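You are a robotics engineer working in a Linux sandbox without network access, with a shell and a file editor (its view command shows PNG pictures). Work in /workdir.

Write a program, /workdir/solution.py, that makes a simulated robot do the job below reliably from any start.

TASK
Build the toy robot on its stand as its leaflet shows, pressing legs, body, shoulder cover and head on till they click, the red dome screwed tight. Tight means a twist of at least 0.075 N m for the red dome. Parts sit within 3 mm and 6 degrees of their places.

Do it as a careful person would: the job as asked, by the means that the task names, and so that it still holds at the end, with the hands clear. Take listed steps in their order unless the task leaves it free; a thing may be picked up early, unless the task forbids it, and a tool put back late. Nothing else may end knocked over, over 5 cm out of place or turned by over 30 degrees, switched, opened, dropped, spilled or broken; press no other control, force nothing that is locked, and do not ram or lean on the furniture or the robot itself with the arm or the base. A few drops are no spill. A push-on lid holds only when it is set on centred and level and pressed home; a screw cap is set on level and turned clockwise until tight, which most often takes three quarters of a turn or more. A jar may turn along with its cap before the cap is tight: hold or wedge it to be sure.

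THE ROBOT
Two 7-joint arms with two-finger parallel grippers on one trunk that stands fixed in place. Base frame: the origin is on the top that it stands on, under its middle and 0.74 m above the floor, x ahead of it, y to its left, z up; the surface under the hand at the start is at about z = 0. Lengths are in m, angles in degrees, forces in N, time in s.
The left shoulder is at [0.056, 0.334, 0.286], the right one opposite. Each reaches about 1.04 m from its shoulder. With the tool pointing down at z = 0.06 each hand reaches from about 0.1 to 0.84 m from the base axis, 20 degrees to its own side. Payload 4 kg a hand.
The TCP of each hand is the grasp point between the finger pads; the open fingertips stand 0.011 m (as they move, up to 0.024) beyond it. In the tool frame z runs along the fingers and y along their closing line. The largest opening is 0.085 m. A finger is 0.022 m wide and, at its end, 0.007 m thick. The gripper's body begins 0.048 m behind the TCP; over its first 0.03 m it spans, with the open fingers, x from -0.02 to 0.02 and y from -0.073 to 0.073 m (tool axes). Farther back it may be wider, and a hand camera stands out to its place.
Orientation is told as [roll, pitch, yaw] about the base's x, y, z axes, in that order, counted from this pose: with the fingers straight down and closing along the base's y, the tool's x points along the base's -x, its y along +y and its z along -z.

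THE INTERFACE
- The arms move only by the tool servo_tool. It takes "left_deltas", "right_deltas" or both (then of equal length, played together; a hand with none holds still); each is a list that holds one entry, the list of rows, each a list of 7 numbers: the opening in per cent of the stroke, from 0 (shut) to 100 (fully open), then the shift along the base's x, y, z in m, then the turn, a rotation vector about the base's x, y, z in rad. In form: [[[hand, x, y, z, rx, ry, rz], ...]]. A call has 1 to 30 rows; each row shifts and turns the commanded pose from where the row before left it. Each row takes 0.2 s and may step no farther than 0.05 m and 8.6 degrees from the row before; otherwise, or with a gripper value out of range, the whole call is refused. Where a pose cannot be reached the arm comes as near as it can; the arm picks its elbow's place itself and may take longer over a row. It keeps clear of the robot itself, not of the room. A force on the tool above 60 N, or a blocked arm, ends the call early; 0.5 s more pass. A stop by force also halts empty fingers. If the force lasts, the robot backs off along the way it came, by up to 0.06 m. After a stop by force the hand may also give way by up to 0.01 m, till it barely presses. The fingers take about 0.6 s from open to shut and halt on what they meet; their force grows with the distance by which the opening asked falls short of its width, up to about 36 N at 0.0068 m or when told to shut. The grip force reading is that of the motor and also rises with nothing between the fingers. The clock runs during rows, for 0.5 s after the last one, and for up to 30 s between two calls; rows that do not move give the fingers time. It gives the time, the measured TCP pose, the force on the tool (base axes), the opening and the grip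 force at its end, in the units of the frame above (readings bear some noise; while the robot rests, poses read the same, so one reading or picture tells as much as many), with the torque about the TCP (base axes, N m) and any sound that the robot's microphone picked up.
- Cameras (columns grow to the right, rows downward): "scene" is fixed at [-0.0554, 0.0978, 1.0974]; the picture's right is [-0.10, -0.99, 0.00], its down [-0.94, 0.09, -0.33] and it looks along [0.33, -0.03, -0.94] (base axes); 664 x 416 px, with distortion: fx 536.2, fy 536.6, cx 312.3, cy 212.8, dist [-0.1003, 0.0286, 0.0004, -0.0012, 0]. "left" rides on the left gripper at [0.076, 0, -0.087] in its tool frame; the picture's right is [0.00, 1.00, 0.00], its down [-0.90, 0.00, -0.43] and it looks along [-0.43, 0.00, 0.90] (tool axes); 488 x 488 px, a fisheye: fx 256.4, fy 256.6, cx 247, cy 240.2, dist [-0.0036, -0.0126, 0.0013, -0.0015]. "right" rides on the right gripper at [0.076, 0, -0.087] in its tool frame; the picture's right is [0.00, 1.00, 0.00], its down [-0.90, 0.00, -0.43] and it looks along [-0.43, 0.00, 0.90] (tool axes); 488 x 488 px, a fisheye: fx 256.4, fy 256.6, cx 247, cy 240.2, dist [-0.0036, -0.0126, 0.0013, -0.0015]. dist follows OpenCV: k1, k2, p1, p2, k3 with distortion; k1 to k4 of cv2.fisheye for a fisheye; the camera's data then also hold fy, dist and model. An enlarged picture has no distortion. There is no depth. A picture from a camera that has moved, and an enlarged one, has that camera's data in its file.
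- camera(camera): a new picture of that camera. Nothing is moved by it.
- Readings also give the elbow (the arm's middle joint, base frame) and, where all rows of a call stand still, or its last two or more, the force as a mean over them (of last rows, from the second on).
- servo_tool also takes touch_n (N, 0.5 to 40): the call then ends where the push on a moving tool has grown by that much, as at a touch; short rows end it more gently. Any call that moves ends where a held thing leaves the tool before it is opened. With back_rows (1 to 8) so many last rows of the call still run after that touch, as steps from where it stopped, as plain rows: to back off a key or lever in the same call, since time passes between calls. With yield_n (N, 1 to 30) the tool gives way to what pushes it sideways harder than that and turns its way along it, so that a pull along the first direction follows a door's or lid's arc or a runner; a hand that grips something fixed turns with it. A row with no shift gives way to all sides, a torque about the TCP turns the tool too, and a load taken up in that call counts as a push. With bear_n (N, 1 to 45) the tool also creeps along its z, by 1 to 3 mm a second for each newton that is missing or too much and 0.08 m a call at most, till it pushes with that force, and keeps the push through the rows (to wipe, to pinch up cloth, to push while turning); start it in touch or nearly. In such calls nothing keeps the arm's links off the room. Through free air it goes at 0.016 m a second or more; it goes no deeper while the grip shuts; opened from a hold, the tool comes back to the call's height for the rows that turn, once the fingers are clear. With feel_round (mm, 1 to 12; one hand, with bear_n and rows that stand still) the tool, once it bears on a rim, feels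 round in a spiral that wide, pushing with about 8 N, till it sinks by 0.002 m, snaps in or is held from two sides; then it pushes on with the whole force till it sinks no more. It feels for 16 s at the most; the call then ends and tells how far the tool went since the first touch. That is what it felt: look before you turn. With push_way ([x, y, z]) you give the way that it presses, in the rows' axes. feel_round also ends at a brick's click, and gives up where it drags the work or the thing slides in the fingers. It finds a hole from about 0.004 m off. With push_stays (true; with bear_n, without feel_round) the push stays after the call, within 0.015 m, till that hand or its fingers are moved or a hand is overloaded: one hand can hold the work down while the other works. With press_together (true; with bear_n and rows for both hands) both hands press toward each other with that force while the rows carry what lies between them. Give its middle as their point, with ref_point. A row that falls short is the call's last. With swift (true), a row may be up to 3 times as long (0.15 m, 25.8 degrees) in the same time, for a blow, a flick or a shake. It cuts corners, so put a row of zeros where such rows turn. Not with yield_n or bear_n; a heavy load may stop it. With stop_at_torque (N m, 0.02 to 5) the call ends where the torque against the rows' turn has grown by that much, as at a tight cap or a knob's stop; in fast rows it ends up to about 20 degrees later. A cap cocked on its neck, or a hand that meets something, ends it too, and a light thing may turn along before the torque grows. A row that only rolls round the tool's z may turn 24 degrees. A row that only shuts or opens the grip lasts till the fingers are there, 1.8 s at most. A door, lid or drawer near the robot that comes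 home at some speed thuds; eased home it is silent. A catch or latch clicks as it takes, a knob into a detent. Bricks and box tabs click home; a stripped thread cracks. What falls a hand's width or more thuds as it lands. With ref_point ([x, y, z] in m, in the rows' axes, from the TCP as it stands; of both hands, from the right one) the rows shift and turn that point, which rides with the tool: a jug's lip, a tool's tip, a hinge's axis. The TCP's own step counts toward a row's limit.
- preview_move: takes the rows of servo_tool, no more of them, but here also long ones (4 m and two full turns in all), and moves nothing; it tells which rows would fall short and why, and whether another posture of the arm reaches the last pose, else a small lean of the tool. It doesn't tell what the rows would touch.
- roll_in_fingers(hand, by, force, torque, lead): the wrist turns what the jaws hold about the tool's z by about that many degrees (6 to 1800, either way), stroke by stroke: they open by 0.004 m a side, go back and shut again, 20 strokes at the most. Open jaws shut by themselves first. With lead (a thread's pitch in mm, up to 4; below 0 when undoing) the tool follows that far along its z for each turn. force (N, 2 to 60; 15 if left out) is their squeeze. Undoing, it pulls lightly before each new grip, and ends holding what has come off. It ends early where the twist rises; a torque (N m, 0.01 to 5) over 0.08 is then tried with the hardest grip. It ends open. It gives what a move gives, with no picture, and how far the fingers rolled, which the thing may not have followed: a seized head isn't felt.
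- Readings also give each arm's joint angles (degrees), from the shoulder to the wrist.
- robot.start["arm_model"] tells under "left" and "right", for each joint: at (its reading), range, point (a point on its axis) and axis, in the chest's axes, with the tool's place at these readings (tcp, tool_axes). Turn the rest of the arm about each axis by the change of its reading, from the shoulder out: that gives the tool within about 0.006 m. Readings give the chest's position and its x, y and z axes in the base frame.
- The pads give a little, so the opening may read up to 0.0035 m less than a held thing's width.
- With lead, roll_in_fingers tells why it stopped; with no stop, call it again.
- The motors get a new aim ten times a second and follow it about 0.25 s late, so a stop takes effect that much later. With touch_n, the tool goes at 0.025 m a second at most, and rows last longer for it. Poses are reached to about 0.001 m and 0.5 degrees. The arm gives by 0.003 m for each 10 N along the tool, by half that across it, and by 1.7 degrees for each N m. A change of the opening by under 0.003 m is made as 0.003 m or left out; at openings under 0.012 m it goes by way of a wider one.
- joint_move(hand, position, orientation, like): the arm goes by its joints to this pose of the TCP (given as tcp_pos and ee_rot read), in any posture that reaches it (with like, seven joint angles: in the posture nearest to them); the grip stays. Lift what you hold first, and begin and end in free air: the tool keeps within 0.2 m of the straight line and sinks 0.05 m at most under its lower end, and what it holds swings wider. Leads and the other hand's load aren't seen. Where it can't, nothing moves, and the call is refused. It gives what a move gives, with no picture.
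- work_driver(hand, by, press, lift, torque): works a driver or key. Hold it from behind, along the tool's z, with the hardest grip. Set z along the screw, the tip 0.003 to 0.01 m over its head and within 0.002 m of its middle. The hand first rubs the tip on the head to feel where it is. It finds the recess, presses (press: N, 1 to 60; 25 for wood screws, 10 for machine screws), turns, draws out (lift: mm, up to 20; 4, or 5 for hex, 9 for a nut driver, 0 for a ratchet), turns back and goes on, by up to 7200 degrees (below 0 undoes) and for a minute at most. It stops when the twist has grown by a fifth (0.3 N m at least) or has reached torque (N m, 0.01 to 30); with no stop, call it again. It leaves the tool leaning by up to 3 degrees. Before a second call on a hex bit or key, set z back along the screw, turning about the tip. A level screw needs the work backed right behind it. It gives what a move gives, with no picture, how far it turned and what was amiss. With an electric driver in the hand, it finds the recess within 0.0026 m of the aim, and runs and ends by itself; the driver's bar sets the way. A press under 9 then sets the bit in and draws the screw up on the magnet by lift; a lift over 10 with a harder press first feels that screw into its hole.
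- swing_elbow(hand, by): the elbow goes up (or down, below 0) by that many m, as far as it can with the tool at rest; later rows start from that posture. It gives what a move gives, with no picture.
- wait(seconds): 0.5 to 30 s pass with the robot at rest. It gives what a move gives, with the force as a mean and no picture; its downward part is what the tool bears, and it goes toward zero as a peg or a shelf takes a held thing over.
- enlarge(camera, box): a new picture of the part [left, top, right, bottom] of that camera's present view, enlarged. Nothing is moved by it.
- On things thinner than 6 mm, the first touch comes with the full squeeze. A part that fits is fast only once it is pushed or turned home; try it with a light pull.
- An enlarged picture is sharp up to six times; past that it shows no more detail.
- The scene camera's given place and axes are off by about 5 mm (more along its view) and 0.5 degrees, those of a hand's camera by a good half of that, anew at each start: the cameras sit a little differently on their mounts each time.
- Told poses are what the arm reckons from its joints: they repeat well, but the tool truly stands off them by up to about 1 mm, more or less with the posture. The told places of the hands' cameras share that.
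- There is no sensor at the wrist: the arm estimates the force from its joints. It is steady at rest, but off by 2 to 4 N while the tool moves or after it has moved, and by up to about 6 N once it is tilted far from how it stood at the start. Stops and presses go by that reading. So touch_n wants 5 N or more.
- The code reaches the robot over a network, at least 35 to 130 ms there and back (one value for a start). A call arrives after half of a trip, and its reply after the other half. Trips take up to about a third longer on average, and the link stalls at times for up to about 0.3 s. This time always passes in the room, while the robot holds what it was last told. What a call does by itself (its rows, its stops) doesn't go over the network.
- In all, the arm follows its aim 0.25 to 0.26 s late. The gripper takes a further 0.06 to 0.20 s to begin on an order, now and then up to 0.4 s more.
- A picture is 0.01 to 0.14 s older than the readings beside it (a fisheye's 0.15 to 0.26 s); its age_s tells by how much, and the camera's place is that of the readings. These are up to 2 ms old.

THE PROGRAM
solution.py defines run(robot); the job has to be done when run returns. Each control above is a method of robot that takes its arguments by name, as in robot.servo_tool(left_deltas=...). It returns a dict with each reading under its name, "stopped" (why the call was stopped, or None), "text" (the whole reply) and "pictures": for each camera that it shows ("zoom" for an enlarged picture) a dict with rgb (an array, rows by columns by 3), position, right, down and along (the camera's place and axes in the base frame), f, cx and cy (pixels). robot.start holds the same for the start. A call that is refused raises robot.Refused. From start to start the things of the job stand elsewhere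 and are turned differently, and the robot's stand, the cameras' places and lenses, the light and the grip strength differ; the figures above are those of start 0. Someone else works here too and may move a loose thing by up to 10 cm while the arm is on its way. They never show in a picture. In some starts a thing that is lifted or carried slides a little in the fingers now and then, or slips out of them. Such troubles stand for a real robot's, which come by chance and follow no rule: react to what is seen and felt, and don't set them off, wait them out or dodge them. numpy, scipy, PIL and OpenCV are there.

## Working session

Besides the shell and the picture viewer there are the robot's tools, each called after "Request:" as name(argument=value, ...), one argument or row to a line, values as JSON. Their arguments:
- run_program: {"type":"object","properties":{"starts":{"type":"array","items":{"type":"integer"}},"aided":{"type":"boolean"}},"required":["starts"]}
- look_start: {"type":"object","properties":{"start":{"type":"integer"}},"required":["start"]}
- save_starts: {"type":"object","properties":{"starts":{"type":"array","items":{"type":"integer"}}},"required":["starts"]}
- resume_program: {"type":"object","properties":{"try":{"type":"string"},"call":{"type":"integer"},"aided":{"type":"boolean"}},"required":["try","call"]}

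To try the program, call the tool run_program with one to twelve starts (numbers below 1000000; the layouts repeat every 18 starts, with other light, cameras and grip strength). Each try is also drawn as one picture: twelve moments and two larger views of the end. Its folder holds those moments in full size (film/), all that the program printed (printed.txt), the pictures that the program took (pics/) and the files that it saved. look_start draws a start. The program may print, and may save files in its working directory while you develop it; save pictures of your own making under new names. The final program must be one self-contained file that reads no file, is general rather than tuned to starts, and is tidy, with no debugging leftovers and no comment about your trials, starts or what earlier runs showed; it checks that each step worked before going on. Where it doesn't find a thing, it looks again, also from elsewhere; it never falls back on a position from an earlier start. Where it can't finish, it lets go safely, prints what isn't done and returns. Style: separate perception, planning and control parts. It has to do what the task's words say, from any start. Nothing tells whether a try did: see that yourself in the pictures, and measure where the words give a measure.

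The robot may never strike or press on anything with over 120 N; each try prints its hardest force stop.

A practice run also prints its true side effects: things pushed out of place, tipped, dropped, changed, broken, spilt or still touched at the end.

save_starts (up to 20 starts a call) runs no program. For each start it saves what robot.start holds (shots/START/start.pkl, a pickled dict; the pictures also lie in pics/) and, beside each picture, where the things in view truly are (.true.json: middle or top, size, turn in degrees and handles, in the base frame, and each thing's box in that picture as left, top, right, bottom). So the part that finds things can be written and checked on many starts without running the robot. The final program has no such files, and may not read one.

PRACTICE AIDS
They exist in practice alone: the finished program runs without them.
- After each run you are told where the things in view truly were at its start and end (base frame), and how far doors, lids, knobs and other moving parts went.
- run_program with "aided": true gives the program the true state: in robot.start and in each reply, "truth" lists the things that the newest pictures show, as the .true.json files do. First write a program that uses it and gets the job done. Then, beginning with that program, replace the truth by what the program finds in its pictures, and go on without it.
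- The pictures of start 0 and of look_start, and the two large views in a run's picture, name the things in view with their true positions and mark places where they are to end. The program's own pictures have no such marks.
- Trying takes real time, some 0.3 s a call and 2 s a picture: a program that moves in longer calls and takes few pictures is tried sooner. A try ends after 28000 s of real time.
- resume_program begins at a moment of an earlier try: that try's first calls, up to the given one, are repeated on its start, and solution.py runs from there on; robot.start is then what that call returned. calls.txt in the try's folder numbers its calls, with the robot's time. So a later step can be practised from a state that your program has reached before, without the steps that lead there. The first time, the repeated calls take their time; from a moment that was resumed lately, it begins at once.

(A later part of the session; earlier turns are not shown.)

```bash
cd /workdir/dev && cat f_hand.py g_crew.py c_track.py x_hooks.py
```

```text
# ======================================================================================================================
# Control: one arm with its gripper and camera
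# ======================================================================================================================

class Setback(Exception):
    """A step did not go as planned."""


class Refusal(Setback):
    """The robot would not make a move."""


def rows_between(start, goal, pace):
    """Equal steps from one tool pose straight to another."""
    shift, spin = goal[:3, 3] - start[:3, 3], rotvec(goal[:3, :3] @ start[:3, :3].T)
    count = int(max(np.linalg.norm(shift) / pace, np.linalg.norm(spin) / 0.12)) + 1
    return [np.r_[shift, spin] / count] * count


class Hand:
    """Sends the calls for one arm; the newest readings are shared by both."""

    def __init__(self, robot, side, readings):
        self.robot, self.side, self.readings = robot, side, readings
        self.chain = Chain(robot.start['arm_model'][side], robot.start['chest position'])
        self.lens, self.mount = robot.start['pictures'][side], Mount()
        self.opening, self.load, self.hold = STROKE, None, np.eye(4)

    def call(self, control, **arguments):
        try:
            reply = control(**arguments)
        except self.robot.Refused as why:
            raise Refusal(str(why)) from why
        self.readings.update(reply)
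        if self.load:
            self.load.pose = self.tool @ inverse(self.hold)
            if self.width < 0.0012:
                part, self.load = self.load, None
                part.pose, part.share = shifted(part.pose, -part.hull[:, 2].min() * EZ), 0.0
                raise Setback(f'the {part.kind} slipped out of the fingers')
        return reply

    def reading(self, name):
        return np.array(self.readings[f'{self.side}_{name}'], float)

    @property
    def posture(self):
        return np.radians(self.reading('joint angles'))

    @property
    def tool(self):
        R = Rotation.from_euler('xyz', self.reading('ee_rot'), degrees=True).as_matrix()
        return pose(R @ TOOL_DOWN, self.reading('tcp_pos'))

    @property
    def width(self):
        return float(self.reading('width'))

    @property
    def boxes(self):
        """The hand and its load in the tool frame."""
        load = self.load.shape.boxes.at(inverse(self.hold)) if self.load else NOTHING
        return Boxes.join([hand_boxes(self.width), load])

    @property
    def mask(self):
        """What stands in the camera's way, in the tool frame."""
        load = self.load.shape.boxes.at(inverse(self.hold)) if self.load else NOTHING
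        return Boxes.join([Boxes.join([finger_boxes(self.width), PALM[:2]]).grown(1.5 * MM), load])

    def rest(self):
        return self.call(self.robot.wait, seconds=0.5)

    def play(self, steps, **options):
        """Plays rows of shifts and turns with the present opening."""
        rows = [[float(np.clip(100 * self.opening / STROKE, 0, 100))] + [float(v) for v in step] for step in steps]
        for first in range(0, len(rows), 30):
            reply = self.call(self.robot.servo_tool, **{self.side + '_deltas': [rows[first:first + 30]]}, **options)
            if reply['stopped']:
                break
        return reply

    def glide(self, goal, pace=0.03, **options):
        """Goes straight to a tool pose, by at most the pace in each row."""
        return self.play(rows_between(self.tool, goal, pace), **options)

    def settle(self, goal, **options):
        """Brings the tool as exactly to a pose as it can."""
        for _ in range(3):
            if self.glide(goal, **options)['stopped']:
                raise Setback(f'the {self.side} hand was stopped on its way')
            tool = self.tool
            if np.linalg.norm((goal - tool)[:3, 3]) < 0.15 * MM and angle(inverse(goal) @ tool) < 0.15:
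                break

    def set_opening(self, opening):
        self.opening = opening
        return self.play([np.zeros(6)])

    def swing(self, posture):
        """Goes by the joints to a posture; tells whether the arm took about that one."""
        goal = self.chain.forward(posture[None])[2][0]
        turned = Rotation.from_matrix(goal[:3, :3] @ TOOL_DOWN).as_euler('xyz', degrees=True)
        try:
            reply = self.call(self.robot.joint_move, hand=self.side, position=goal[:3, 3].tolist(),
                              orientation=turned.tolist(), like=np.degrees(posture).tolist())
        except Refusal as why:
            note('REFUSED', np.degrees(self.posture).round(), np.degrees(posture).round(), goal[:3, 3], why)
            return self.trace(posture)
        if reply['stopped']:
            raise Setback(f'the {self.side} arm was stopped on its way')
        if np.abs(self.posture - posture).max() > np.radians(20):
            note('POSTURE OFF', np.degrees(self.posture).round(), np.degrees(posture).round())
        return np.abs(self.posture - posture).max() < np.radians(20)

    def trace(self, posture):
        """Leads the tool along the way that a move by the joints would take, for as long as the arm keeps to that."""
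        way = np.linspace(self.posture, posture, int(np.abs(posture - self.posture).sum() / 0.06) + 2)
        if min(way[0, 5], way[-1, 5]) < np.radians(15):
            return False
        tools = self.chain.forward(way)[2]
        for first in range(1, len(way), 6):
            poses = [self.tool, *tools[first:first + 6]]
            if self.play([row for a, b in zip(poses, poses[1:]) for row in rows_between(a, b, 0.04)])['stopped']:
                raise Setback(f'the {self.side} arm was stopped on its way')
            note('trace', (self.tool - poses[-1])[:3, 3] * 1000, np.degrees(self.posture - way[first:first + 6][-1]).round())
            if (np.linalg.norm((self.tool - poses[-1])[:3, 3]) > 0.005
                    or np.abs(self.posture - way[first:first + 6][-1]).max() > np.radians(25)):
                return False
        return True

    def lens_box(self, low, high):
        """The box in the fisheye picture that is enlarged to this window of the image plane."""
        corners = np.array([[(x, y) for x in (low[0], high[0])] for y in (low[1], high[1])])
        radius = np.maximum(np.linalg.norm(corners, axis=-1, keepdims=True), 1e-9)
        bend = np.arctan(radius)
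        bend = bend * (1 + sum(k * bend ** (2 * n + 2) for n, k in enumerate(self.lens['dist'])))
        u, v = np.moveaxis(corners / radius * bend * self.lens['f'] + (self.lens['cx'], self.lens['cy']), -1, 0)
        box = np.round([u[:, 0].max() - 1, v[0].max() - 1, u[:, 1].min() + 1, v[1].min() + 1])
        return np.clip(box, 0, self.lens['rgb'].shape[0]).astype(int).tolist()

    def photograph(self, middle, half, tiles=1):
        """A view of a square window of the image plane, put together from tiles by tiles enlarged pictures."""
        corner, side, pictures = np.array(middle) - half, 2 * half / tiles, []
        for place in itertools.product(range(tiles), repeat=2):
            box = self.lens_box(corner + side * (np.array(place) - 0.02), corner + side * (np.array(place) + 1.02))
            pictures.append(self.call(self.robot.enlarge, camera=self.side, box=box)['pictures']['zoom'])
        hand = Boxes.join([finger_boxes(self.width), PALM[:2]]).grown(1.5 * MM)
        return View(stitch(pictures, corner, 2 * half) if tiles > 1 else pictures[0], self.mount, hand.at(self.tool))

    def look_at(self, points):
        """A view that takes in the points."""
        self.rest()
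        local = (carry(inverse(self.tool), points) - CAMERA_PLACE) @ CAMERA_AXES
        plane = np.clip(local[:, :2] / np.maximum(local[:, 2:], 0.01), -0.9, 0.9)
        half = min(max(np.ptp(plane, axis=0).max() / 2 + 0.06, 0.17), 0.8)
        return self.photograph((plane.min(0) + plane.max(0)) / 2, half, 1 + int(half > 0.5))


class Crew:
    """Moves the two arms clear of everything; one is parked while the other works."""

    def __init__(self, robot, bench):
        readings = dict(robot.start)
        self.bench, self.hands = bench, {side: Hand(robot, side, readings) for side in PARKING}
        chains = {side: hand.chain for side, hand in self.hands.items()}
        self.arms, self.active = {side: Arm(side, chains) for side in chains}, None

    def other(self, hand):
        return next(other for other in self.hands.values() if other is not hand)

    def obstacles(self, hand):
        other = self.other(hand)
        return Boxes.join([self.bench.obstacles(hand.load), other.chain.boxes(other.posture)])

    def engage(self, side):
        """The hand of this side, once the other one is out of its way."""
        hand = self.hands[side]
        if self.active != side:
            self.park(self.other(hand))
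            self.active = side
        return hand

    def park(self, hand):
        if not self.travel(hand, PARKING[hand.side]):
            raise Setback(f'the {hand.side} arm finds no way out')

    def reach(self, hand, tool):
        """Brings the tool to a pose in free air, in an easy posture; tells whether there was a way."""
        obstacles = self.obstacles(hand)
        _, postures, awkward = hand.chain.postures(tool[None])
        costs = 2 * awkward + 0.3 * np.abs(postures - hand.posture).max(1)
        usable = hand.chain.room(postures, obstacles, hand.boxes) > 0.015
        return any(self.travel(hand, q) for q in postures[usable][np.argsort(costs[usable])][:3])

    def travel(self, hand, posture):
        """Goes to a posture by the joints; tells whether there was a way."""
        for attempt in range(4):
            if np.abs(hand.posture - posture).max() < 0.005:
                return True
            router = Router(hand.chain, self.obstacles(hand), hand.boxes, [hand.posture, posture], attempt)
            way = router.route(roundabout=attempt > 1)
            if way is None:
                return False
            if all(map(hand.swing, [q for a, b in zip([hand.posture] + way, way) for q in router.pieces(a, b)])):
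                return True
        return False

    def can_glide(self, hand, goal):
        """Whether the straight way to a tool pose is within reach and well clear."""
        way = hand.chain.follow(hand.posture, shifted(goal, np.linspace(0.8, 0, 5)[:, None] * (hand.tool - goal)[:3, 3]))
        if way is None:
            return False
        gaps = hand.chain.room(way, self.obstacles(hand), hand.boxes)
        return gaps.min() > min(gaps[0] - 0.001, 0.012)


NEARBY = MM * np.array(list(itertools.product(range(-70, 71, 35), range(-70, 71, 35), (0, 40))))


def edges_shown(things, focus, tool, blockers):
    """How many edge points of the things near the focus the camera sees from a tool pose."""
    eye = carry(tool, [CAMERA_PLACE])[0]
    points = np.concatenate([carry(thing.pose, thing.shape.silhouette(carry(inverse(thing.pose), [eye])[0])[1])
                             for thing in things])
    local = (points - eye) @ tool[:3, :3] @ CAMERA_AXES
    points = points[(np.abs(points - focus).max(1) < 0.05) & (np.abs(local[:, :2]).max(1) < 0.75 * local[:, 2])]
    return (~blockers.hide(points, eye)).sum() if len(points) else 0


class Scout:
    """Takes the pictures from which the bench is kept up to date."""

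    ROWS = {'right': ((0.0, 0.22, (0.05, -0.15, -0.35)), (180.0, 0.42, (-0.42, -0.22, -0.02))),
            'left': ((0.0, 0.22, (0.85, 0.65, 0.45, 0.25)), (180.0, 0.42, (0.15, 0.35, 0.55, 0.75, 0.92)))}

    def __init__(self, crew):
        self.crew, self.bench, self.random = crew, crew.bench, np.random.default_rng(1)

    def overhead(self, side, x, y, yaw):
        """A list with a wide view from high above this spot, or an empty one if it is out of reach."""
        hand = self.crew.engage(side)
        for ahead, spin in itertools.product((0.0, 0.04, -0.04), (0, 25, -25)):
            R = turn(EZ, yaw + spin) @ turn(EY, 7.0) @ TOOL_DOWN
            if self.crew.reach(hand, pose(R, (x + ahead, y, 0.36) - R @ CAMERA_PLACE)):
                hand.rest()
                return [hand.photograph((0, -0.33), 0.66, 2)]
        return []

    def sweep(self, low=-1.0, high=1.0, shift=0.0):
        """Wide views of the table between two values of y."""
        return [view for side, rows in self.ROWS.items() for yaw, x, ys in rows for y in ys if low < y < high
                for view in self.overhead(side, x + shift / 3, y + shift, yaw)]

    def survey(self):
        """Finds everything on the table, and where the cameras sit on their mounts."""
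        bench, views = self.bench, self.sweep()
        for hand in self.crew.hands.values():
            hand.mount.cast = colour_cast([view for view in views if view.mount is hand.mount])
        for attempt in range(4):
            views += self.sweep(shift=0.08) if attempt == 2 else []
            things = find_boards(views, self.random)
            if len(things) == 2:
                low, high = np.sort([board.middle for board in things], 0)
                things += seek('stand', views, low - 0.2 * EX, high + 0.2 * EX, things, self.random)
            if len(things) == 3 and things[2].share > 0.3:
                break
        else:
            raise Setback('the stand and the boards were not found')
        calibrate(things, views, np.geomspace(0.002, 0.0004, 4))
        bench.things, stand = things, things[2]
        bench.low, bench.high = np.array([0.02, low[1] - 0.24]), np.array([0.53, high[1] + 0.24])
        for kind, count in COUNTS.items():
            bench.things += seek(kind, views, bench.low, bench.high, bench.things, self.random, count)
        bench.clutter = find_cloths(views, bench.low, bench.high, bench.things)
        self.find_leaflet(stand.middle[1])
        close = self.views_of(stand, heading(stand.pose[:3, 1]))
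        stand.become(reconsider(stand, close, bench.others(stand)))
        other = self.crew.other(self.crew.hands[self.crew.active])
        sample_part = min(bench.of_kind('hip') + bench.of_kind('cover') + bench.of_kind('head') + [stand],
                          key=lambda thing: np.linalg.norm(thing.middle[:2] - other.chain.shoulder[:2] - (0.3, 0)))
        close += self.views_of(sample_part, 0.0, [other.side])
        calibrate([thing for thing in bench.things if sure(thing) or thing.kind in FURNISHINGS], views + close,
                  np.geomspace(0.0015, 0.0004, 4))
        hook('survey', self, views, close)

    def find_leaflet(self, y):
        """Looks ahead for the leaflet, which leans behind the work."""
        hand, views = self.crew.engage('left'), []
        for x, aside in ((0.26, 0.12), (0.26, -0.08)):
            R = turn(EY, -22.0) @ TOOL_DOWN
            if any(self.crew.reach(hand, pose(R, (x + ahead, y + aside, 0.36) - R @ CAMERA_PLACE)) for ahead in (0, 0.04)):
                hand.rest()
                views.append(hand.photograph((0, -0.2), 0.75, 2))
        rest, yaw, spread = FURNISHINGS['leaflet']
        spots = self.random.uniform((0.42, y - 0.15, 0), (0.56, y + 0.25, 0), (40000, 3))
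        T = pose(turn(EZ, yaw + self.random.uniform(-spread, spread, len(spots))), spots) @ rest
        self.bench.things += best_fits('leaflet', T, views, self.bench.things, self.random, 1, 60)
        hook('leaflet', self, views)

    def views_of(self, thing, bearing, sides=None):
        """Close views of a thing from this bearing and from the opposite one, by the hand that is best placed."""
        crew, obstacles, views = self.crew, self.bench.obstacles(thing), []
        distance = max(0.17, 1.05 * thing.shape.size)

        def viewpoint(side, turned):
            return crew.arms[side].viewpoint(thing, bearing + turned, distance, Boxes.join([obstacles, thing.boxes]),
                                             obstacles, crew.hands[side].posture)

        costs = {side: [viewpoint(side, turned)[0] for turned in (0, 180)] for side in sides or crew.hands}
        side = min(costs, key=lambda side: np.minimum(costs[side], 9).sum() + 2.0 * (side != crew.active))
        hand = crew.engage(side)
        hand.set_opening(STROKE)
        for turned in 180 * np.argsort(costs[side]):
            posture = viewpoint(side, turned)[1]
            if posture is not None and crew.travel(hand, posture):
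                views.append(hand.look_at(thing.middle + 1.1 * (thing.hull - thing.middle)))
        return views

    def side_views(self, hand, things, focus):
        """Two views of the things round a focus, from near the hand's place and with the tool turned as it is."""
        tool, others = hand.tool, boxes_of(self.bench.others(hand.load, *things)).grown(-0.6 * MM)
        goals = shifted(tool, NEARBY)
        eyes = carry(goals, [CAMERA_PLACE])[:, 0]
        counts = [edges_shown(things, focus, goal, Boxes.join([hand.mask.at(goal), others])) for goal in goals]
        worth, sights = np.sqrt(counts) / (1 + 3 * np.linalg.norm(NEARBY, axis=1)), unit(focus - eyes)
        pairs = np.triu(np.outer(worth, worth) * np.minimum(np.linalg.norm(sights[:, None] - sights, axis=2), 0.55))
        reachable = functools.cache(lambda k: self.crew.can_glide(hand, goals[k]))
        ranked = zip(*np.unravel_index(np.argsort(-pairs, axis=None), pairs.shape))
        corners = np.concatenate([thing.hull for thing in things])
        corners, views = np.clip(corners, focus - 0.045, focus + 0.045), []
        for k in next((pair for pair in ranked if all(map(reachable, pair))), ()):
            hand.glide(goals[k])
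            views.append(hand.look_at(corners))
            hand.glide(tool)
        return views

    def examine(self, thing, riders=()):
        """Makes sure how a thing lies, and looks for it if it is not there; tells whether it was found."""
        for attempt in range(int(not thing.share), 4):
            others = self.bench.others(thing, *riders)
            if attempt:
                self.search(thing, others, attempt - 1)
            axis = thing.pose[:3, 2 if abs(thing.pose[2, 1]) > 0.7 else 1]
            views = self.views_of(thing, heading(axis) + 30 * (attempt % 2))
            found = reconsider(thing, views, others) if views else Thing(thing.kind, thing.pose, 0.0)
            hook('examine', self, thing, found, views)
            thing.become(found)
            if sure(thing):
                return True
        return False

    def search(self, thing, others, effort):
        """Looks for a thing round where it was, or with more effort all over the table."""
        (x, y, _), margin = thing.middle, np.array([0.03, 0.05 + 0.1 * effort])
        low, high = self.bench.low - margin, self.bench.high + margin
        if effort == 0:
            side = 'left' if y > 0 else 'right'
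            views = self.overhead(side, max(x - 0.08, 0.15), y, 0) + self.overhead(side, min(x + 0.1, 0.44), y, 180)
            low, high = np.maximum((x - 0.17, y - 0.17), low), np.minimum((x + 0.17, y + 0.17), high)
        else:
            views = self.sweep(low[1], high[1], 0.07 * (effort - 1))
        others = [other for other in others if other.kind in FURNISHINGS or sure(other)]
        for found in seek(thing.kind, views, low, high, others, self.random) if views else []:
            hook('search', self, thing, found, views)
            thing.become(found)


# ======================================================================================================================
# Perception: keeping track of things that have been found
# ======================================================================================================================

def sure(thing):
    return thing.share > SURE.get(thing.kind, 0.45)


def refit(thing, views, others, prior, spread=0.002):
    """The thing where the views show it, near where it is believed to be."""
    blockers = boxes_of(others)
    T = fit(thing.shape, thing.pose, views, blockers, spread, prior)[0]
    return Thing(thing.kind, T, evidence(thing.shape, T, views, blockers)[0])


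def reconsider(thing, views, others):
    """The best fit of the thing and of the poses that look like its own."""
    def weight(option):
        return evidence(option.shape, option.pose, views, boxes_of(others))[1]

    poses = lookalikes(thing.shape, thing.pose)
    poses = poses[poses[:, 2, 2] > 0.99] if thing.kind in FURNISHINGS else poses
    return max((refit(Thing(thing.kind, T), views, others, resting(thing.kind), 0.003) for T in poses), key=weight)


def in_fingers(thing, tool, view, others):
    """The held thing where the view shows it; it can only have slid and turned between the pads."""
    axes, centre = tool[:3, :3], tool[:3, 3]
    prior, sight = belief(0.001, (0.7, 2.0, 0.7), axes), unit(thing.middle - view.eye)
    prior[:3, :3] += np.outer(sight, sight) / (0.05 * MM) ** 2
    found = refit(thing, [view], others, prior)
    if found.share < 0.55 or apart(thing.shape, found.pose, thing.pose) > 0.0015:
        slides = np.stack(np.meshgrid(np.arange(-12, 13), 0, np.arange(-12, 13)), -1).reshape(-1, 3) * MM @ axes.T
        R = turn(axes[:, 1], np.arange(-30.0, 31, 3))[:, None]
        T = pose(R, centre + slides - R @ centre).reshape(-1, 4, 4) @ thing.pose
        for each in distinct(thing.shape, T[np.argsort(-resemblance(thing.shape, T, [view]))[:300]], 4, 0.003, 4):
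            prior = belief((0.003, 0.001, 0.003), (0.3, 5.0, 0.3), axes)
            rival = refit(Thing(thing.kind, each), [view], others, prior, 0.0015)
            found = rival if rival.share > found.share + 0.1 else found
    return found


# ---- development only
import pickle, time, os, traceback
np.set_printoptions(precision=2, suppress=True, linewidth=200)
cv2.setNumThreads(1)
DEV = dict(calls=0, n=0, t=0.0, truth=[])
LOG = open('log.txt', 'w')
def note(*a): print(f"[{DEV['calls']} {DEV['t']:.0f}s]", *a, flush=True, file=LOG)
_print = print
def print(*a, **k):
    _print(*a, **k)
    if 'file' not in k: note(*a)
_call = Hand.call
def counted(self, control, **a):
    def spy(**a):
        r = control(**a); DEV['calls'] += 1; DEV['t'] = r.get('t', DEV['t'])
        if r.get('truth'): DEV['truth'] = r['truth']
        if r.get('heard'): note('SOUND', r.get('heard'))
        if r.get('stopped') and ('touch_n' not in a or 'as much as was asked' not in r['stopped']): note('STOPPED', r['stopped'], r[self.side + '_width'])
        return r
    return _call(self, spy, **a)
Hand.call = counted
def raw(v): return dict(rgb=cv2.imencode('.png', v.rgb)[1], told=v.told, f=v.f, centre=v.centre, offset=v.mount.offset, cast=v.mount.cast, sag=v.sag, hand=(v.hand.frames, v.hand.halves))
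def snap(tag, views, things, others=()):
    DEV['n'] += 1
    pickle.dump(dict(views=[raw(v) for v in views], things=[(t.kind, t.pose) for t in things], others=[(t.kind, t.pose) for t in others], truth=DEV['truth']), open(f"v{DEV['n']:03d}_{tag}.pkl", 'wb'))
    return DEV['n']
def delta(a, b, axes=np.eye(3)):
    s = step_between(a.pose, b.pose, a.middle); return f'{s[:3] @ axes * 1000} {np.degrees(s[3:] @ axes)} share {b.share:.2f}'
def offtruth(t):
    c = [x for x in DEV['truth'] if t.kind in x['name']]
    if not c: return ''
    x = min(c, key=lambda x: np.linalg.norm(t.middle - x['centre'])); return f" truth-est {(np.array(x['centre']) - t.middle) * 1000} tilt {x['tilt']} yaw {x['yaw']}"
def hook(what, s, *a):
    b = s.bench
    if what == 'survey':
        note('survey', snap('survey', a[0] + a[1], b.things), ' '.join(f'{t.kind[:4]}:{t.share * 100:.0f}' for t in b.things), *[np.r_[h.mount.offset[:3, 3] * 1000, np.degrees(rotvec(h.mount.offset[:3, :3]))] for h in s.crew.hands.values()])
    elif what == 'leaflet':
        note('leaflet', snap('leaflet', a[0], b.of_kind('leaflet')), [(t.pose[:3, 3].round(3), t.share) for t in b.of_kind('leaflet')])
    elif what == 'step':
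        note('=====', a[0], f'cpu {time.process_time():.0f}')
        pickle.dump(dict(things=[(t.kind, t.pose, t.share) for t in b.things], cloths=(b.clutter.frames, b.clutter.halves), low=b.low, high=b.high, active=s.crew.active, n=DEV['n'], calls=DEV['calls'],
                         fitted={k: [b.things.index(t) for t in v] for k, v in s.fitted.items()}, hands={k: (h.mount.offset, h.mount.cast, h.opening, h.lens) for k, h in s.crew.hands.items()}), open(f"state_{DEV['calls']}.pkl", 'wb'))
    elif what in ('examine', 'take', 'host', 'seated', 'search', 'again'):
        part, found, views = a[:3]
        extra = f" {a[3].arm.side} tilt {slant(-(a[3].pose @ a[3].hold)[:3, 2]):.0f} w {a[4] * 1000:.0f}" if what == 'take' else ''
        note(what, part.kind, snap(what, views, [found], b.others(part)), len(views), delta(part, found) + offtruth(found) + extra)
    elif what == 'hold':
        hand, found, view = a
        note(what, found.kind, snap(what, [view], [found], b.others(hand.load)), delta(hand.load, found, hand.tool[:3, :3]) + offtruth(found))
    elif what == 'end':
        if not DEV['truth']: return
        h = s.crew.hands['left']; seen = list(DEV['truth']); h.call(h.robot.camera, camera='scene')
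        seen = DEV['truth'] + [x for x in seen if not any(x['name'] == y['name'] and np.linalg.norm(np.subtract(x['centre'], y['centre'])) < 0.01 for y in DEV['truth'])]
        st = [x for x in seen if 'stand' in x['name']]
        if not st: return
        S = pose(turn(EZ, st[0]['yaw']), np.r_[st[0]['centre'][:2], 0]); nom = {'stand': [S]}; out = []
        for k, j in LEAFLET.items():
            nom[k] = [T @ p for T in nom[j.host] for p in j.places]
            if k == 'hip': nom[k] = [pose(S[:3, :3], np.mean([T[:3, 3] for T in nom[k]], 0))]
            for x in seen:
                if k in x['name']:
                    e = min(((np.array(x['centre']) - carry(T, [SHAPES[k].middle])[0]) @ S[:3, :3] * 1000 for T in nom[k]), key=np.linalg.norm)
                    out.append(f"{k}({e[0]:.0f},{e[1]:.0f},{e[2]:.0f} t{x['tilt']}" + (f" y{(x['yaw'] - st[0]['yaw'] + 45) % 90 - 45:.0f})" if SHAPES[k].turns else ')'))
        print('END', f'cpu {time.process_time():.0f}', *out)
    elif what == 'placing':
        note(what, 'table' if a[1].seat is None else a[1].seat.joint.host, a[1].pose[:3, 3] * 1000, f'drop {a[1].drop * 1000:.0f} tilt {slant(-a[0].tool[:3, 2]):.0f}')
_init = Builder.__init__
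def resumed(self, robot):
    if not RESUME: return _init(self, robot)
    s = pickle.load(open(RESUME, 'rb'))
    robot.start.setdefault('arm_model', pickle.load(open('/workdir/shots/0/start.pkl', 'rb'))['arm_model'])
    robot.start['pictures'] = {k: v[3] for k, v in s['hands'].items()}
    _init(self, robot); b = self.bench
    b.things = [Thing(*x) for x in s['things']]; b.clutter = Boxes(*s['cloths']); b.low, b.high = s['low'], s['high']
    self.crew.active, DEV['n'], DEV['calls'] = s['active'], s['n'], s['calls']
    self.fitted = {k: [b.things[i] for i in v] for k, v in s['fitted'].items()}
    for k, h in self.crew.hands.items(): h.mount.offset, h.mount.cast, h.opening = s['hands'][k][:3]; h.mount.doubt = 0.0005
Builder.__init__ = resumed
```

```bash
cd /workdir/dev && cat b_models.py e_grasps.py
```

```text
def holder(x, y, size, top, hole=None, circular=False):
    """A wooden holder on a board, with the hole in its top."""
    pieces = [block(around(x, size[0]), around(y, size[1]), (9, top), WOOD, 0.3)]
    return pieces + ([mark(EZ, around(x, hole[0]), around(y, hole[1]), (top, top), circular=circular)] if hole else [])


SIDES = (-1, 1)
SHAPES = {
    'stand': Shape(block(150, 110, (0, 18), DARK), *[mark(EZ, around(s * 25, 33.2), 57.2, (18, 18)) for s in SIDES],
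                   mark(-EY, 80, (-55, -55), (3, 15), YELLOW), step=3.0),
    'foot': Shape(block(32, 56, (0, 9), RED, 0.8), block(32, (-8, 26), (9, 24), RED),
                  block(30, (-26, -9), (6, 15), RED, 2.5), mark(EZ, 13.2, around(8, 13.2), (24, 24))),
    'leg': Shape(block(21, 21, (11, 51), GREY, 1.5), block(12, 12, (0, 11), GREY, 1.0), post(10, (51, 62), GREY, 0.8),
                 *[block(22, 22, around(z, 2), DARK, 0.3) for z in (26, 31, 36)], turns=4),
    'hip': Shape(block(78, 34, (0, 18), RED, 0.8), block(30, 16, (18, 28), RED, 0.8),
                 *[mark(-EZ, around(s * 25, 11), 11, (0, 0), circular=True) for s in SIDES], turns=2),
    'body': Shape(block(70, 50, (0, 62), BLUE, 0.3), block(12, (-17.6, -10.4), (62, 70), BLUE, 0.8),
                  *[block((s * 35, s * 53), 22, (30, 50), BLUE) for s in SIDES],
                  *[block((s * 22.5, s * 25.5), (-31, -25), (10, 38), BLUE, 0.3) for s in SIDES],
                  *[block((s * 18.5, s * 22.5), (-31, -29), (10, 38), BLUE, 0.3) for s in SIDES],
                  block(51, (-31, -25), (7, 10), BLUE, 0.3),
                  *[mark(EZ, around(s * 45.2, 8.8), 9.2, (50, 50)) for s in SIDES],
                  *[mark(EZ, around(s * 17.5, 15), around(7, 15), (62, 62), circular=True) for s in SIDES],
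                  mark(-EZ, 31, 17, (0, 0)), step=2.5),
    'battery': Shape(post(14, (0, 36), GREEN), post(14, (36, 48.5), ANY), post(5.5, (48.5, 50), ANY), step=1.5,
                     turns=0),
    'panel': Shape(block(44, (-3, 0), (0, 50), YELLOW, 0.8), block(28, (-18, -3), (29, 49), DARK, 1.0)),
    'cover': Shape(block(70, 50, (0, 20), BLUE, 0.3), block(14, 14, (20, 42), GREY, 0.8),
                   mark(-EY, 40, (-25, -25), (5, 15), YELLOW), step=2.5),
    'arm': Shape(block(16, 16, (18, 72), GREY, 1.5), block((-10, 24), 21, (72, 90), RED, 2.5),
                 block(around(17, 8), 8, (58, 72), RED, 0.8), block(12, 24, (13.5, 18), RED, 1.0),
                 *[block(12, (s * 7.5, s * 12), (0, 13.5), RED, 1.0) for s in SIDES],
                 *[block(17, 17, around(z, 1.6), DARK, 0.3) for z in (41, 46)]),
    'collar': Shape(post(36, (0, 10), YELLOW, 0.2), mark(EZ, 21, 21, (10, 10), circular=True),
                    mark(-EZ, 21, 21, (0, 0), circular=True), turns=0, reversible=True),
    'head': Shape(block(56, 42, (0, 40), GREY, 0.8), post(5, (40, 48.5), ANY, 0.8),
                  *[mark(EZ, around(s * 21.7, 6), 6, (40, 40), circular=True) for s in SIDES],
                  *[mark(-EY, around(s * 12, 12), (-21, -21), around(24.7, 12), YELLOW, True) for s in SIDES],
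                  mark(-EY, 28, (-21, -21), (6.3, 13.4)), step=2.5),
    'dome': Shape(post(22, (0, 12.5), RED, 2.0), post(20.6, (2, 24.4), RED, 10.0), step=1.5, turns=0),
    'antenna': Shape(post(8, (12, 42), YELLOW), post(5, (0, 12), YELLOW), post(12, (42, 52), YELLOW, 3.5), step=1.5,
                     turns=0),
    'board': Shape(block(230, 260, (0, 9), WOOD, 0.3), step=4.0, turns=2),
    'slot board': Shape(block(230, 260, (0, 9), WOOD, 0.3), *holder(-75, 70, (18, 60), 26.5, (3.8, 45.4)),
                        *[p for y in (-100, -40) for p in holder(10, y, (28, 28), 23, (13.2, 13.2))],
                        *[p for y in (55, 105) for p in holder(-5, y, (26, 26), 26, (15.2, 15.2), True)], step=4.0),
    'post board': Shape(block(230, 260, (0, 9), WOOD, 0.3), *holder(85, 70, (18, 18), 23), *holder(50, 0, (18, 18), 23),
                        *[p for x in (0, 80) for p in holder(x, -81.4, (21.6, 16), 89.4, (9, 9))], step=4.0),
    'leaflet': Shape(block(418, (0, 4), (0, 296), GREY, 0.3),
                     *[mark(-EY, around(x, 79), (0, 0), (6.3, 92)) for x in range(-160, 161, 80)], step=8.0),
}
# Things that stand level on the table: their pose when unturned, their usual turn and how far that may be off.
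FURNISHINGS = {'board': (pose(), 0, 10), 'post board': None, 'slot board': None, 'stand': (pose(), 0, 180),
               'leaflet': (pose(turn(EX, -30.0), (0, 0, 0.007)), -90, 8)}
COUNTS = {'body': 1, 'cover': 1, 'hip': 1, 'foot': 2, 'panel': 1, 'collar': 1, 'antenna': 2, 'head': 1, 'arm': 2,
          'dome': 1, 'battery': 2, 'leg': 2}


class Joint(NamedTuple):
    """Where parts of a kind sit on their host, how deep they enter it, how far they may slide home by themselves."""
    host: str
    places: list
    entry: float
    drop: float = 0.0
    clicks: bool = False
    peg: tuple = (0.0, 0.0, 0.0)

    @property
    def mouth(self):
        return self.peg + self.entry * EZ


def at(x, y, z, degrees=0.0):
    return pose(turn(EZ, degrees), MM * np.array([x, y, z]))


ARM_PEG = (17 * MM, 0.0, 58 * MM)
LEAFLET = {
    'foot': Joint('stand', [at(s * 25, 0, 12) for s in SIDES], 6 * MM),
    'leg': Joint('foot', [at(0, 8, 13)], 11 * MM, clicks=True),
    'hip': Joint('leg', [at(0, 0, 51)], 11 * MM),
    'body': Joint('hip', [at(0, 0, 18)], 10 * MM, clicks=True),
    'battery': Joint('body', [at(s * 17.5, 7, 26) for s in SIDES], 36 * MM, 7 * MM),
    'panel': Joint('body', [at(0, -25.5, 10)], 28 * MM, 20 * MM),
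    'cover': Joint('body', [at(0, 0, 62)], 8 * MM, clicks=True),
    'arm': Joint('body', [at(-62.2, 0, -22), at(62.2, 0, -22, 180.0)], 14 * MM, peg=ARM_PEG),
    'collar': Joint('cover', [at(0, 0, 20)], 22 * MM, 14 * MM),
    'head': Joint('cover', [at(0, 0, 30)], 12 * MM, clicks=True),
    'dome': Joint('head', [at(0, 0, 40)], 8.5 * MM),
    'antenna': Joint('head', [at(s * 21.7, 0, 28) for s in SIDES], 12 * MM),
}
HOLDERS = {
    'arm': Joint('post board', [at(x, -81.4 - s * 17, 17.4, s * 90.0) for x in (0, 80) for s in SIDES], 14 * MM,
                 peg=ARM_PEG),
    'panel': Joint('slot board', [at(-75 + s * 1.5, 70, 10, -s * 90.0) for s in SIDES], 16.5 * MM, 8 * MM),
}


# ======================================================================================================================
# Planning: grasps, and the places where a part can be taken or left with them
# ======================================================================================================================

PLAY = 0.008
HALF_TURN = pose(turn(EZ, np.array([0.0, 180.0])))


class Grasps:
    """The ways to hold a shape: tool poses in its frame, in groups of one orientation, and how poor each hold is."""

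    def __init__(self, shape):
        rows, eye = [], np.eye(3)
        spans = {0: (181, 0, 1), 4: (181, 0, 90)}.get(shape.turns, (360, 360, 360))
        ways = [(axis, degrees) for axis, span in enumerate(spans) for degrees in np.arange(0.0, span, 15)]
        for group, (axis, degrees) in enumerate(ways):
            z = turn(eye[axis], degrees) @ eye[axis - 1]
            holds = self.holds(shape, axis, np.array([np.cross(eye[axis], z), eye[axis], z]).T)
            rows += [(group, *hold) for hold in self.thinned(shape, holds)]
        self.groups, self.tools, self.widths, self.centres, self.spreads, self.flaws = map(np.array, zip(*rows))

    @staticmethod
    def thinned(shape, holds):
        """The best of the holds that are not too near each other and in which only the pads touch the shape."""
        clear = np.zeros(len(holds), bool)
        tools, widths = np.array([hold[0] for hold in holds]), np.array([hold[1] for hold in holds])
        for width in np.unique(widths):
            hand = Boxes.join([finger_boxes(width + 0.004), PALM])
            clear[widths == width] = hand.at(tools[widths == width]).gap(shape.boxes, 0.002) > 0.0009
        kept, pitch = [], np.array([2.0, 1.0, 1.0]) * max(shape.size / 30, 1.9 * MM)
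        for k in np.argsort([hold[-1] for hold in holds]):
            if clear[k]:
                kept.append(holds[k])
                clear &= (np.abs((tools[:, :3, 3] - tools[k, :3, 3]) @ tools[k, :3, :3]) > pitch).any(1)
        return kept

    @staticmethod
    def faces(shape, axis, points):
        """How far the shape reaches to either side along an axis, on the lines through the points."""
        sides = np.full((2,) + points.shape[:-1], -1.0)
        for piece in (piece for piece in shape.pieces if piece.face is None):
            offset = np.abs(points - piece.centre) * (1 - np.eye(3)[axis])
            reach = np.where((offset <= piece.half).all(-1), piece.half[axis], -1.0)
            if piece.circular and axis < 2:
                reach = reach * np.sqrt(np.maximum(1 - (offset[..., 1 - axis] / piece.half[0]) ** 2, 0.3))
            if piece.bevel > 3 * MM:
                beyond = np.maximum(points[..., 2] - piece.centre[2] - piece.half[2] + piece.bevel, 0)
                reach = reach - piece.bevel + np.sqrt(np.maximum(piece.bevel ** 2 - beyond ** 2, 0))
            sides = np.maximum(sides, [reach - piece.centre[axis], reach + piece.centre[axis]])
        return sides

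    def holds(self, shape, axis, R):
        """Rows of: the tool's pose, the width, the middle and spread of the faces that the pads press, and the flaw."""
        outline, middle = shape.hull @ R, (shape.weight @ R)[0]
        count = int(np.abs(outline[:, 0] - middle).max() / (3 * MM)) + 2
        xs = middle + MM * np.arange(-3 * count - 13, 3 * count + 14)
        zs = np.arange(outline[:, 2].min() - 36 * MM, min(outline[:, 2].max(), outline[:, 2].min() + 0.05) + 0.008, MM)
        grid = np.stack(np.meshgrid(xs, zs, indexing='ij'), -1)
        windows = np.lib.stride_tricks.sliding_window_view
        sides = windows(self.faces(shape, axis, grid @ R[:, ::2].T), (27, 40), (1, 2))[:, ::3, ::2]
        tips = grid[13:-13:3, 37:-2:2]
        reach = sides.max((3, 4))
        pressed = (sides[..., 4:-4, 12:-4] > np.maximum(reach, -0.5)[..., None, None] - 0.6 * MM).all(0)
        offsets = MM * np.stack(np.meshgrid(np.arange(-9, 10), np.arange(-25, -1), indexing='ij'), -1).reshape(-1, 2)
        rows = []
        for i, j in zip(*np.nonzero((pressed.sum((2, 3)) > 14) & (reach.sum(0) < STROKE - PLAY - MM))):
            patch = offsets[pressed[i, j].ravel()]
            (across, back), width = patch.mean(0), round(reach[:, i, j].sum(), 4)
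            narrow, broad = np.sqrt(np.abs(np.linalg.eigvalsh(np.cov(patch.T))))
            tip = R @ (tips[i, j, 0], (reach[1, i, j] - reach[0, i, j]) / 2, tips[i, j, 1])
            centre, spread = tip + R @ (across, 0, back), np.hypot(narrow, broad) + MM
            flaw = (0.008 / spread + 0.001 / (narrow + MM) + np.linalg.norm(centre - shape.weight) / 0.04
                    + (across / 0.006) ** 2 + (min(back + 0.014, 0) / 0.008) ** 2 + 3 * max(0.0055 + back, 0) / 0.003)
            rows.append((pose(R, tip - R[:, 2] * tip_reach(width)), width, centre, spread, flaw))
        return [row for row in rows if row[-1] < 7.0]


grasps_of = functools.cache(Grasps)
```

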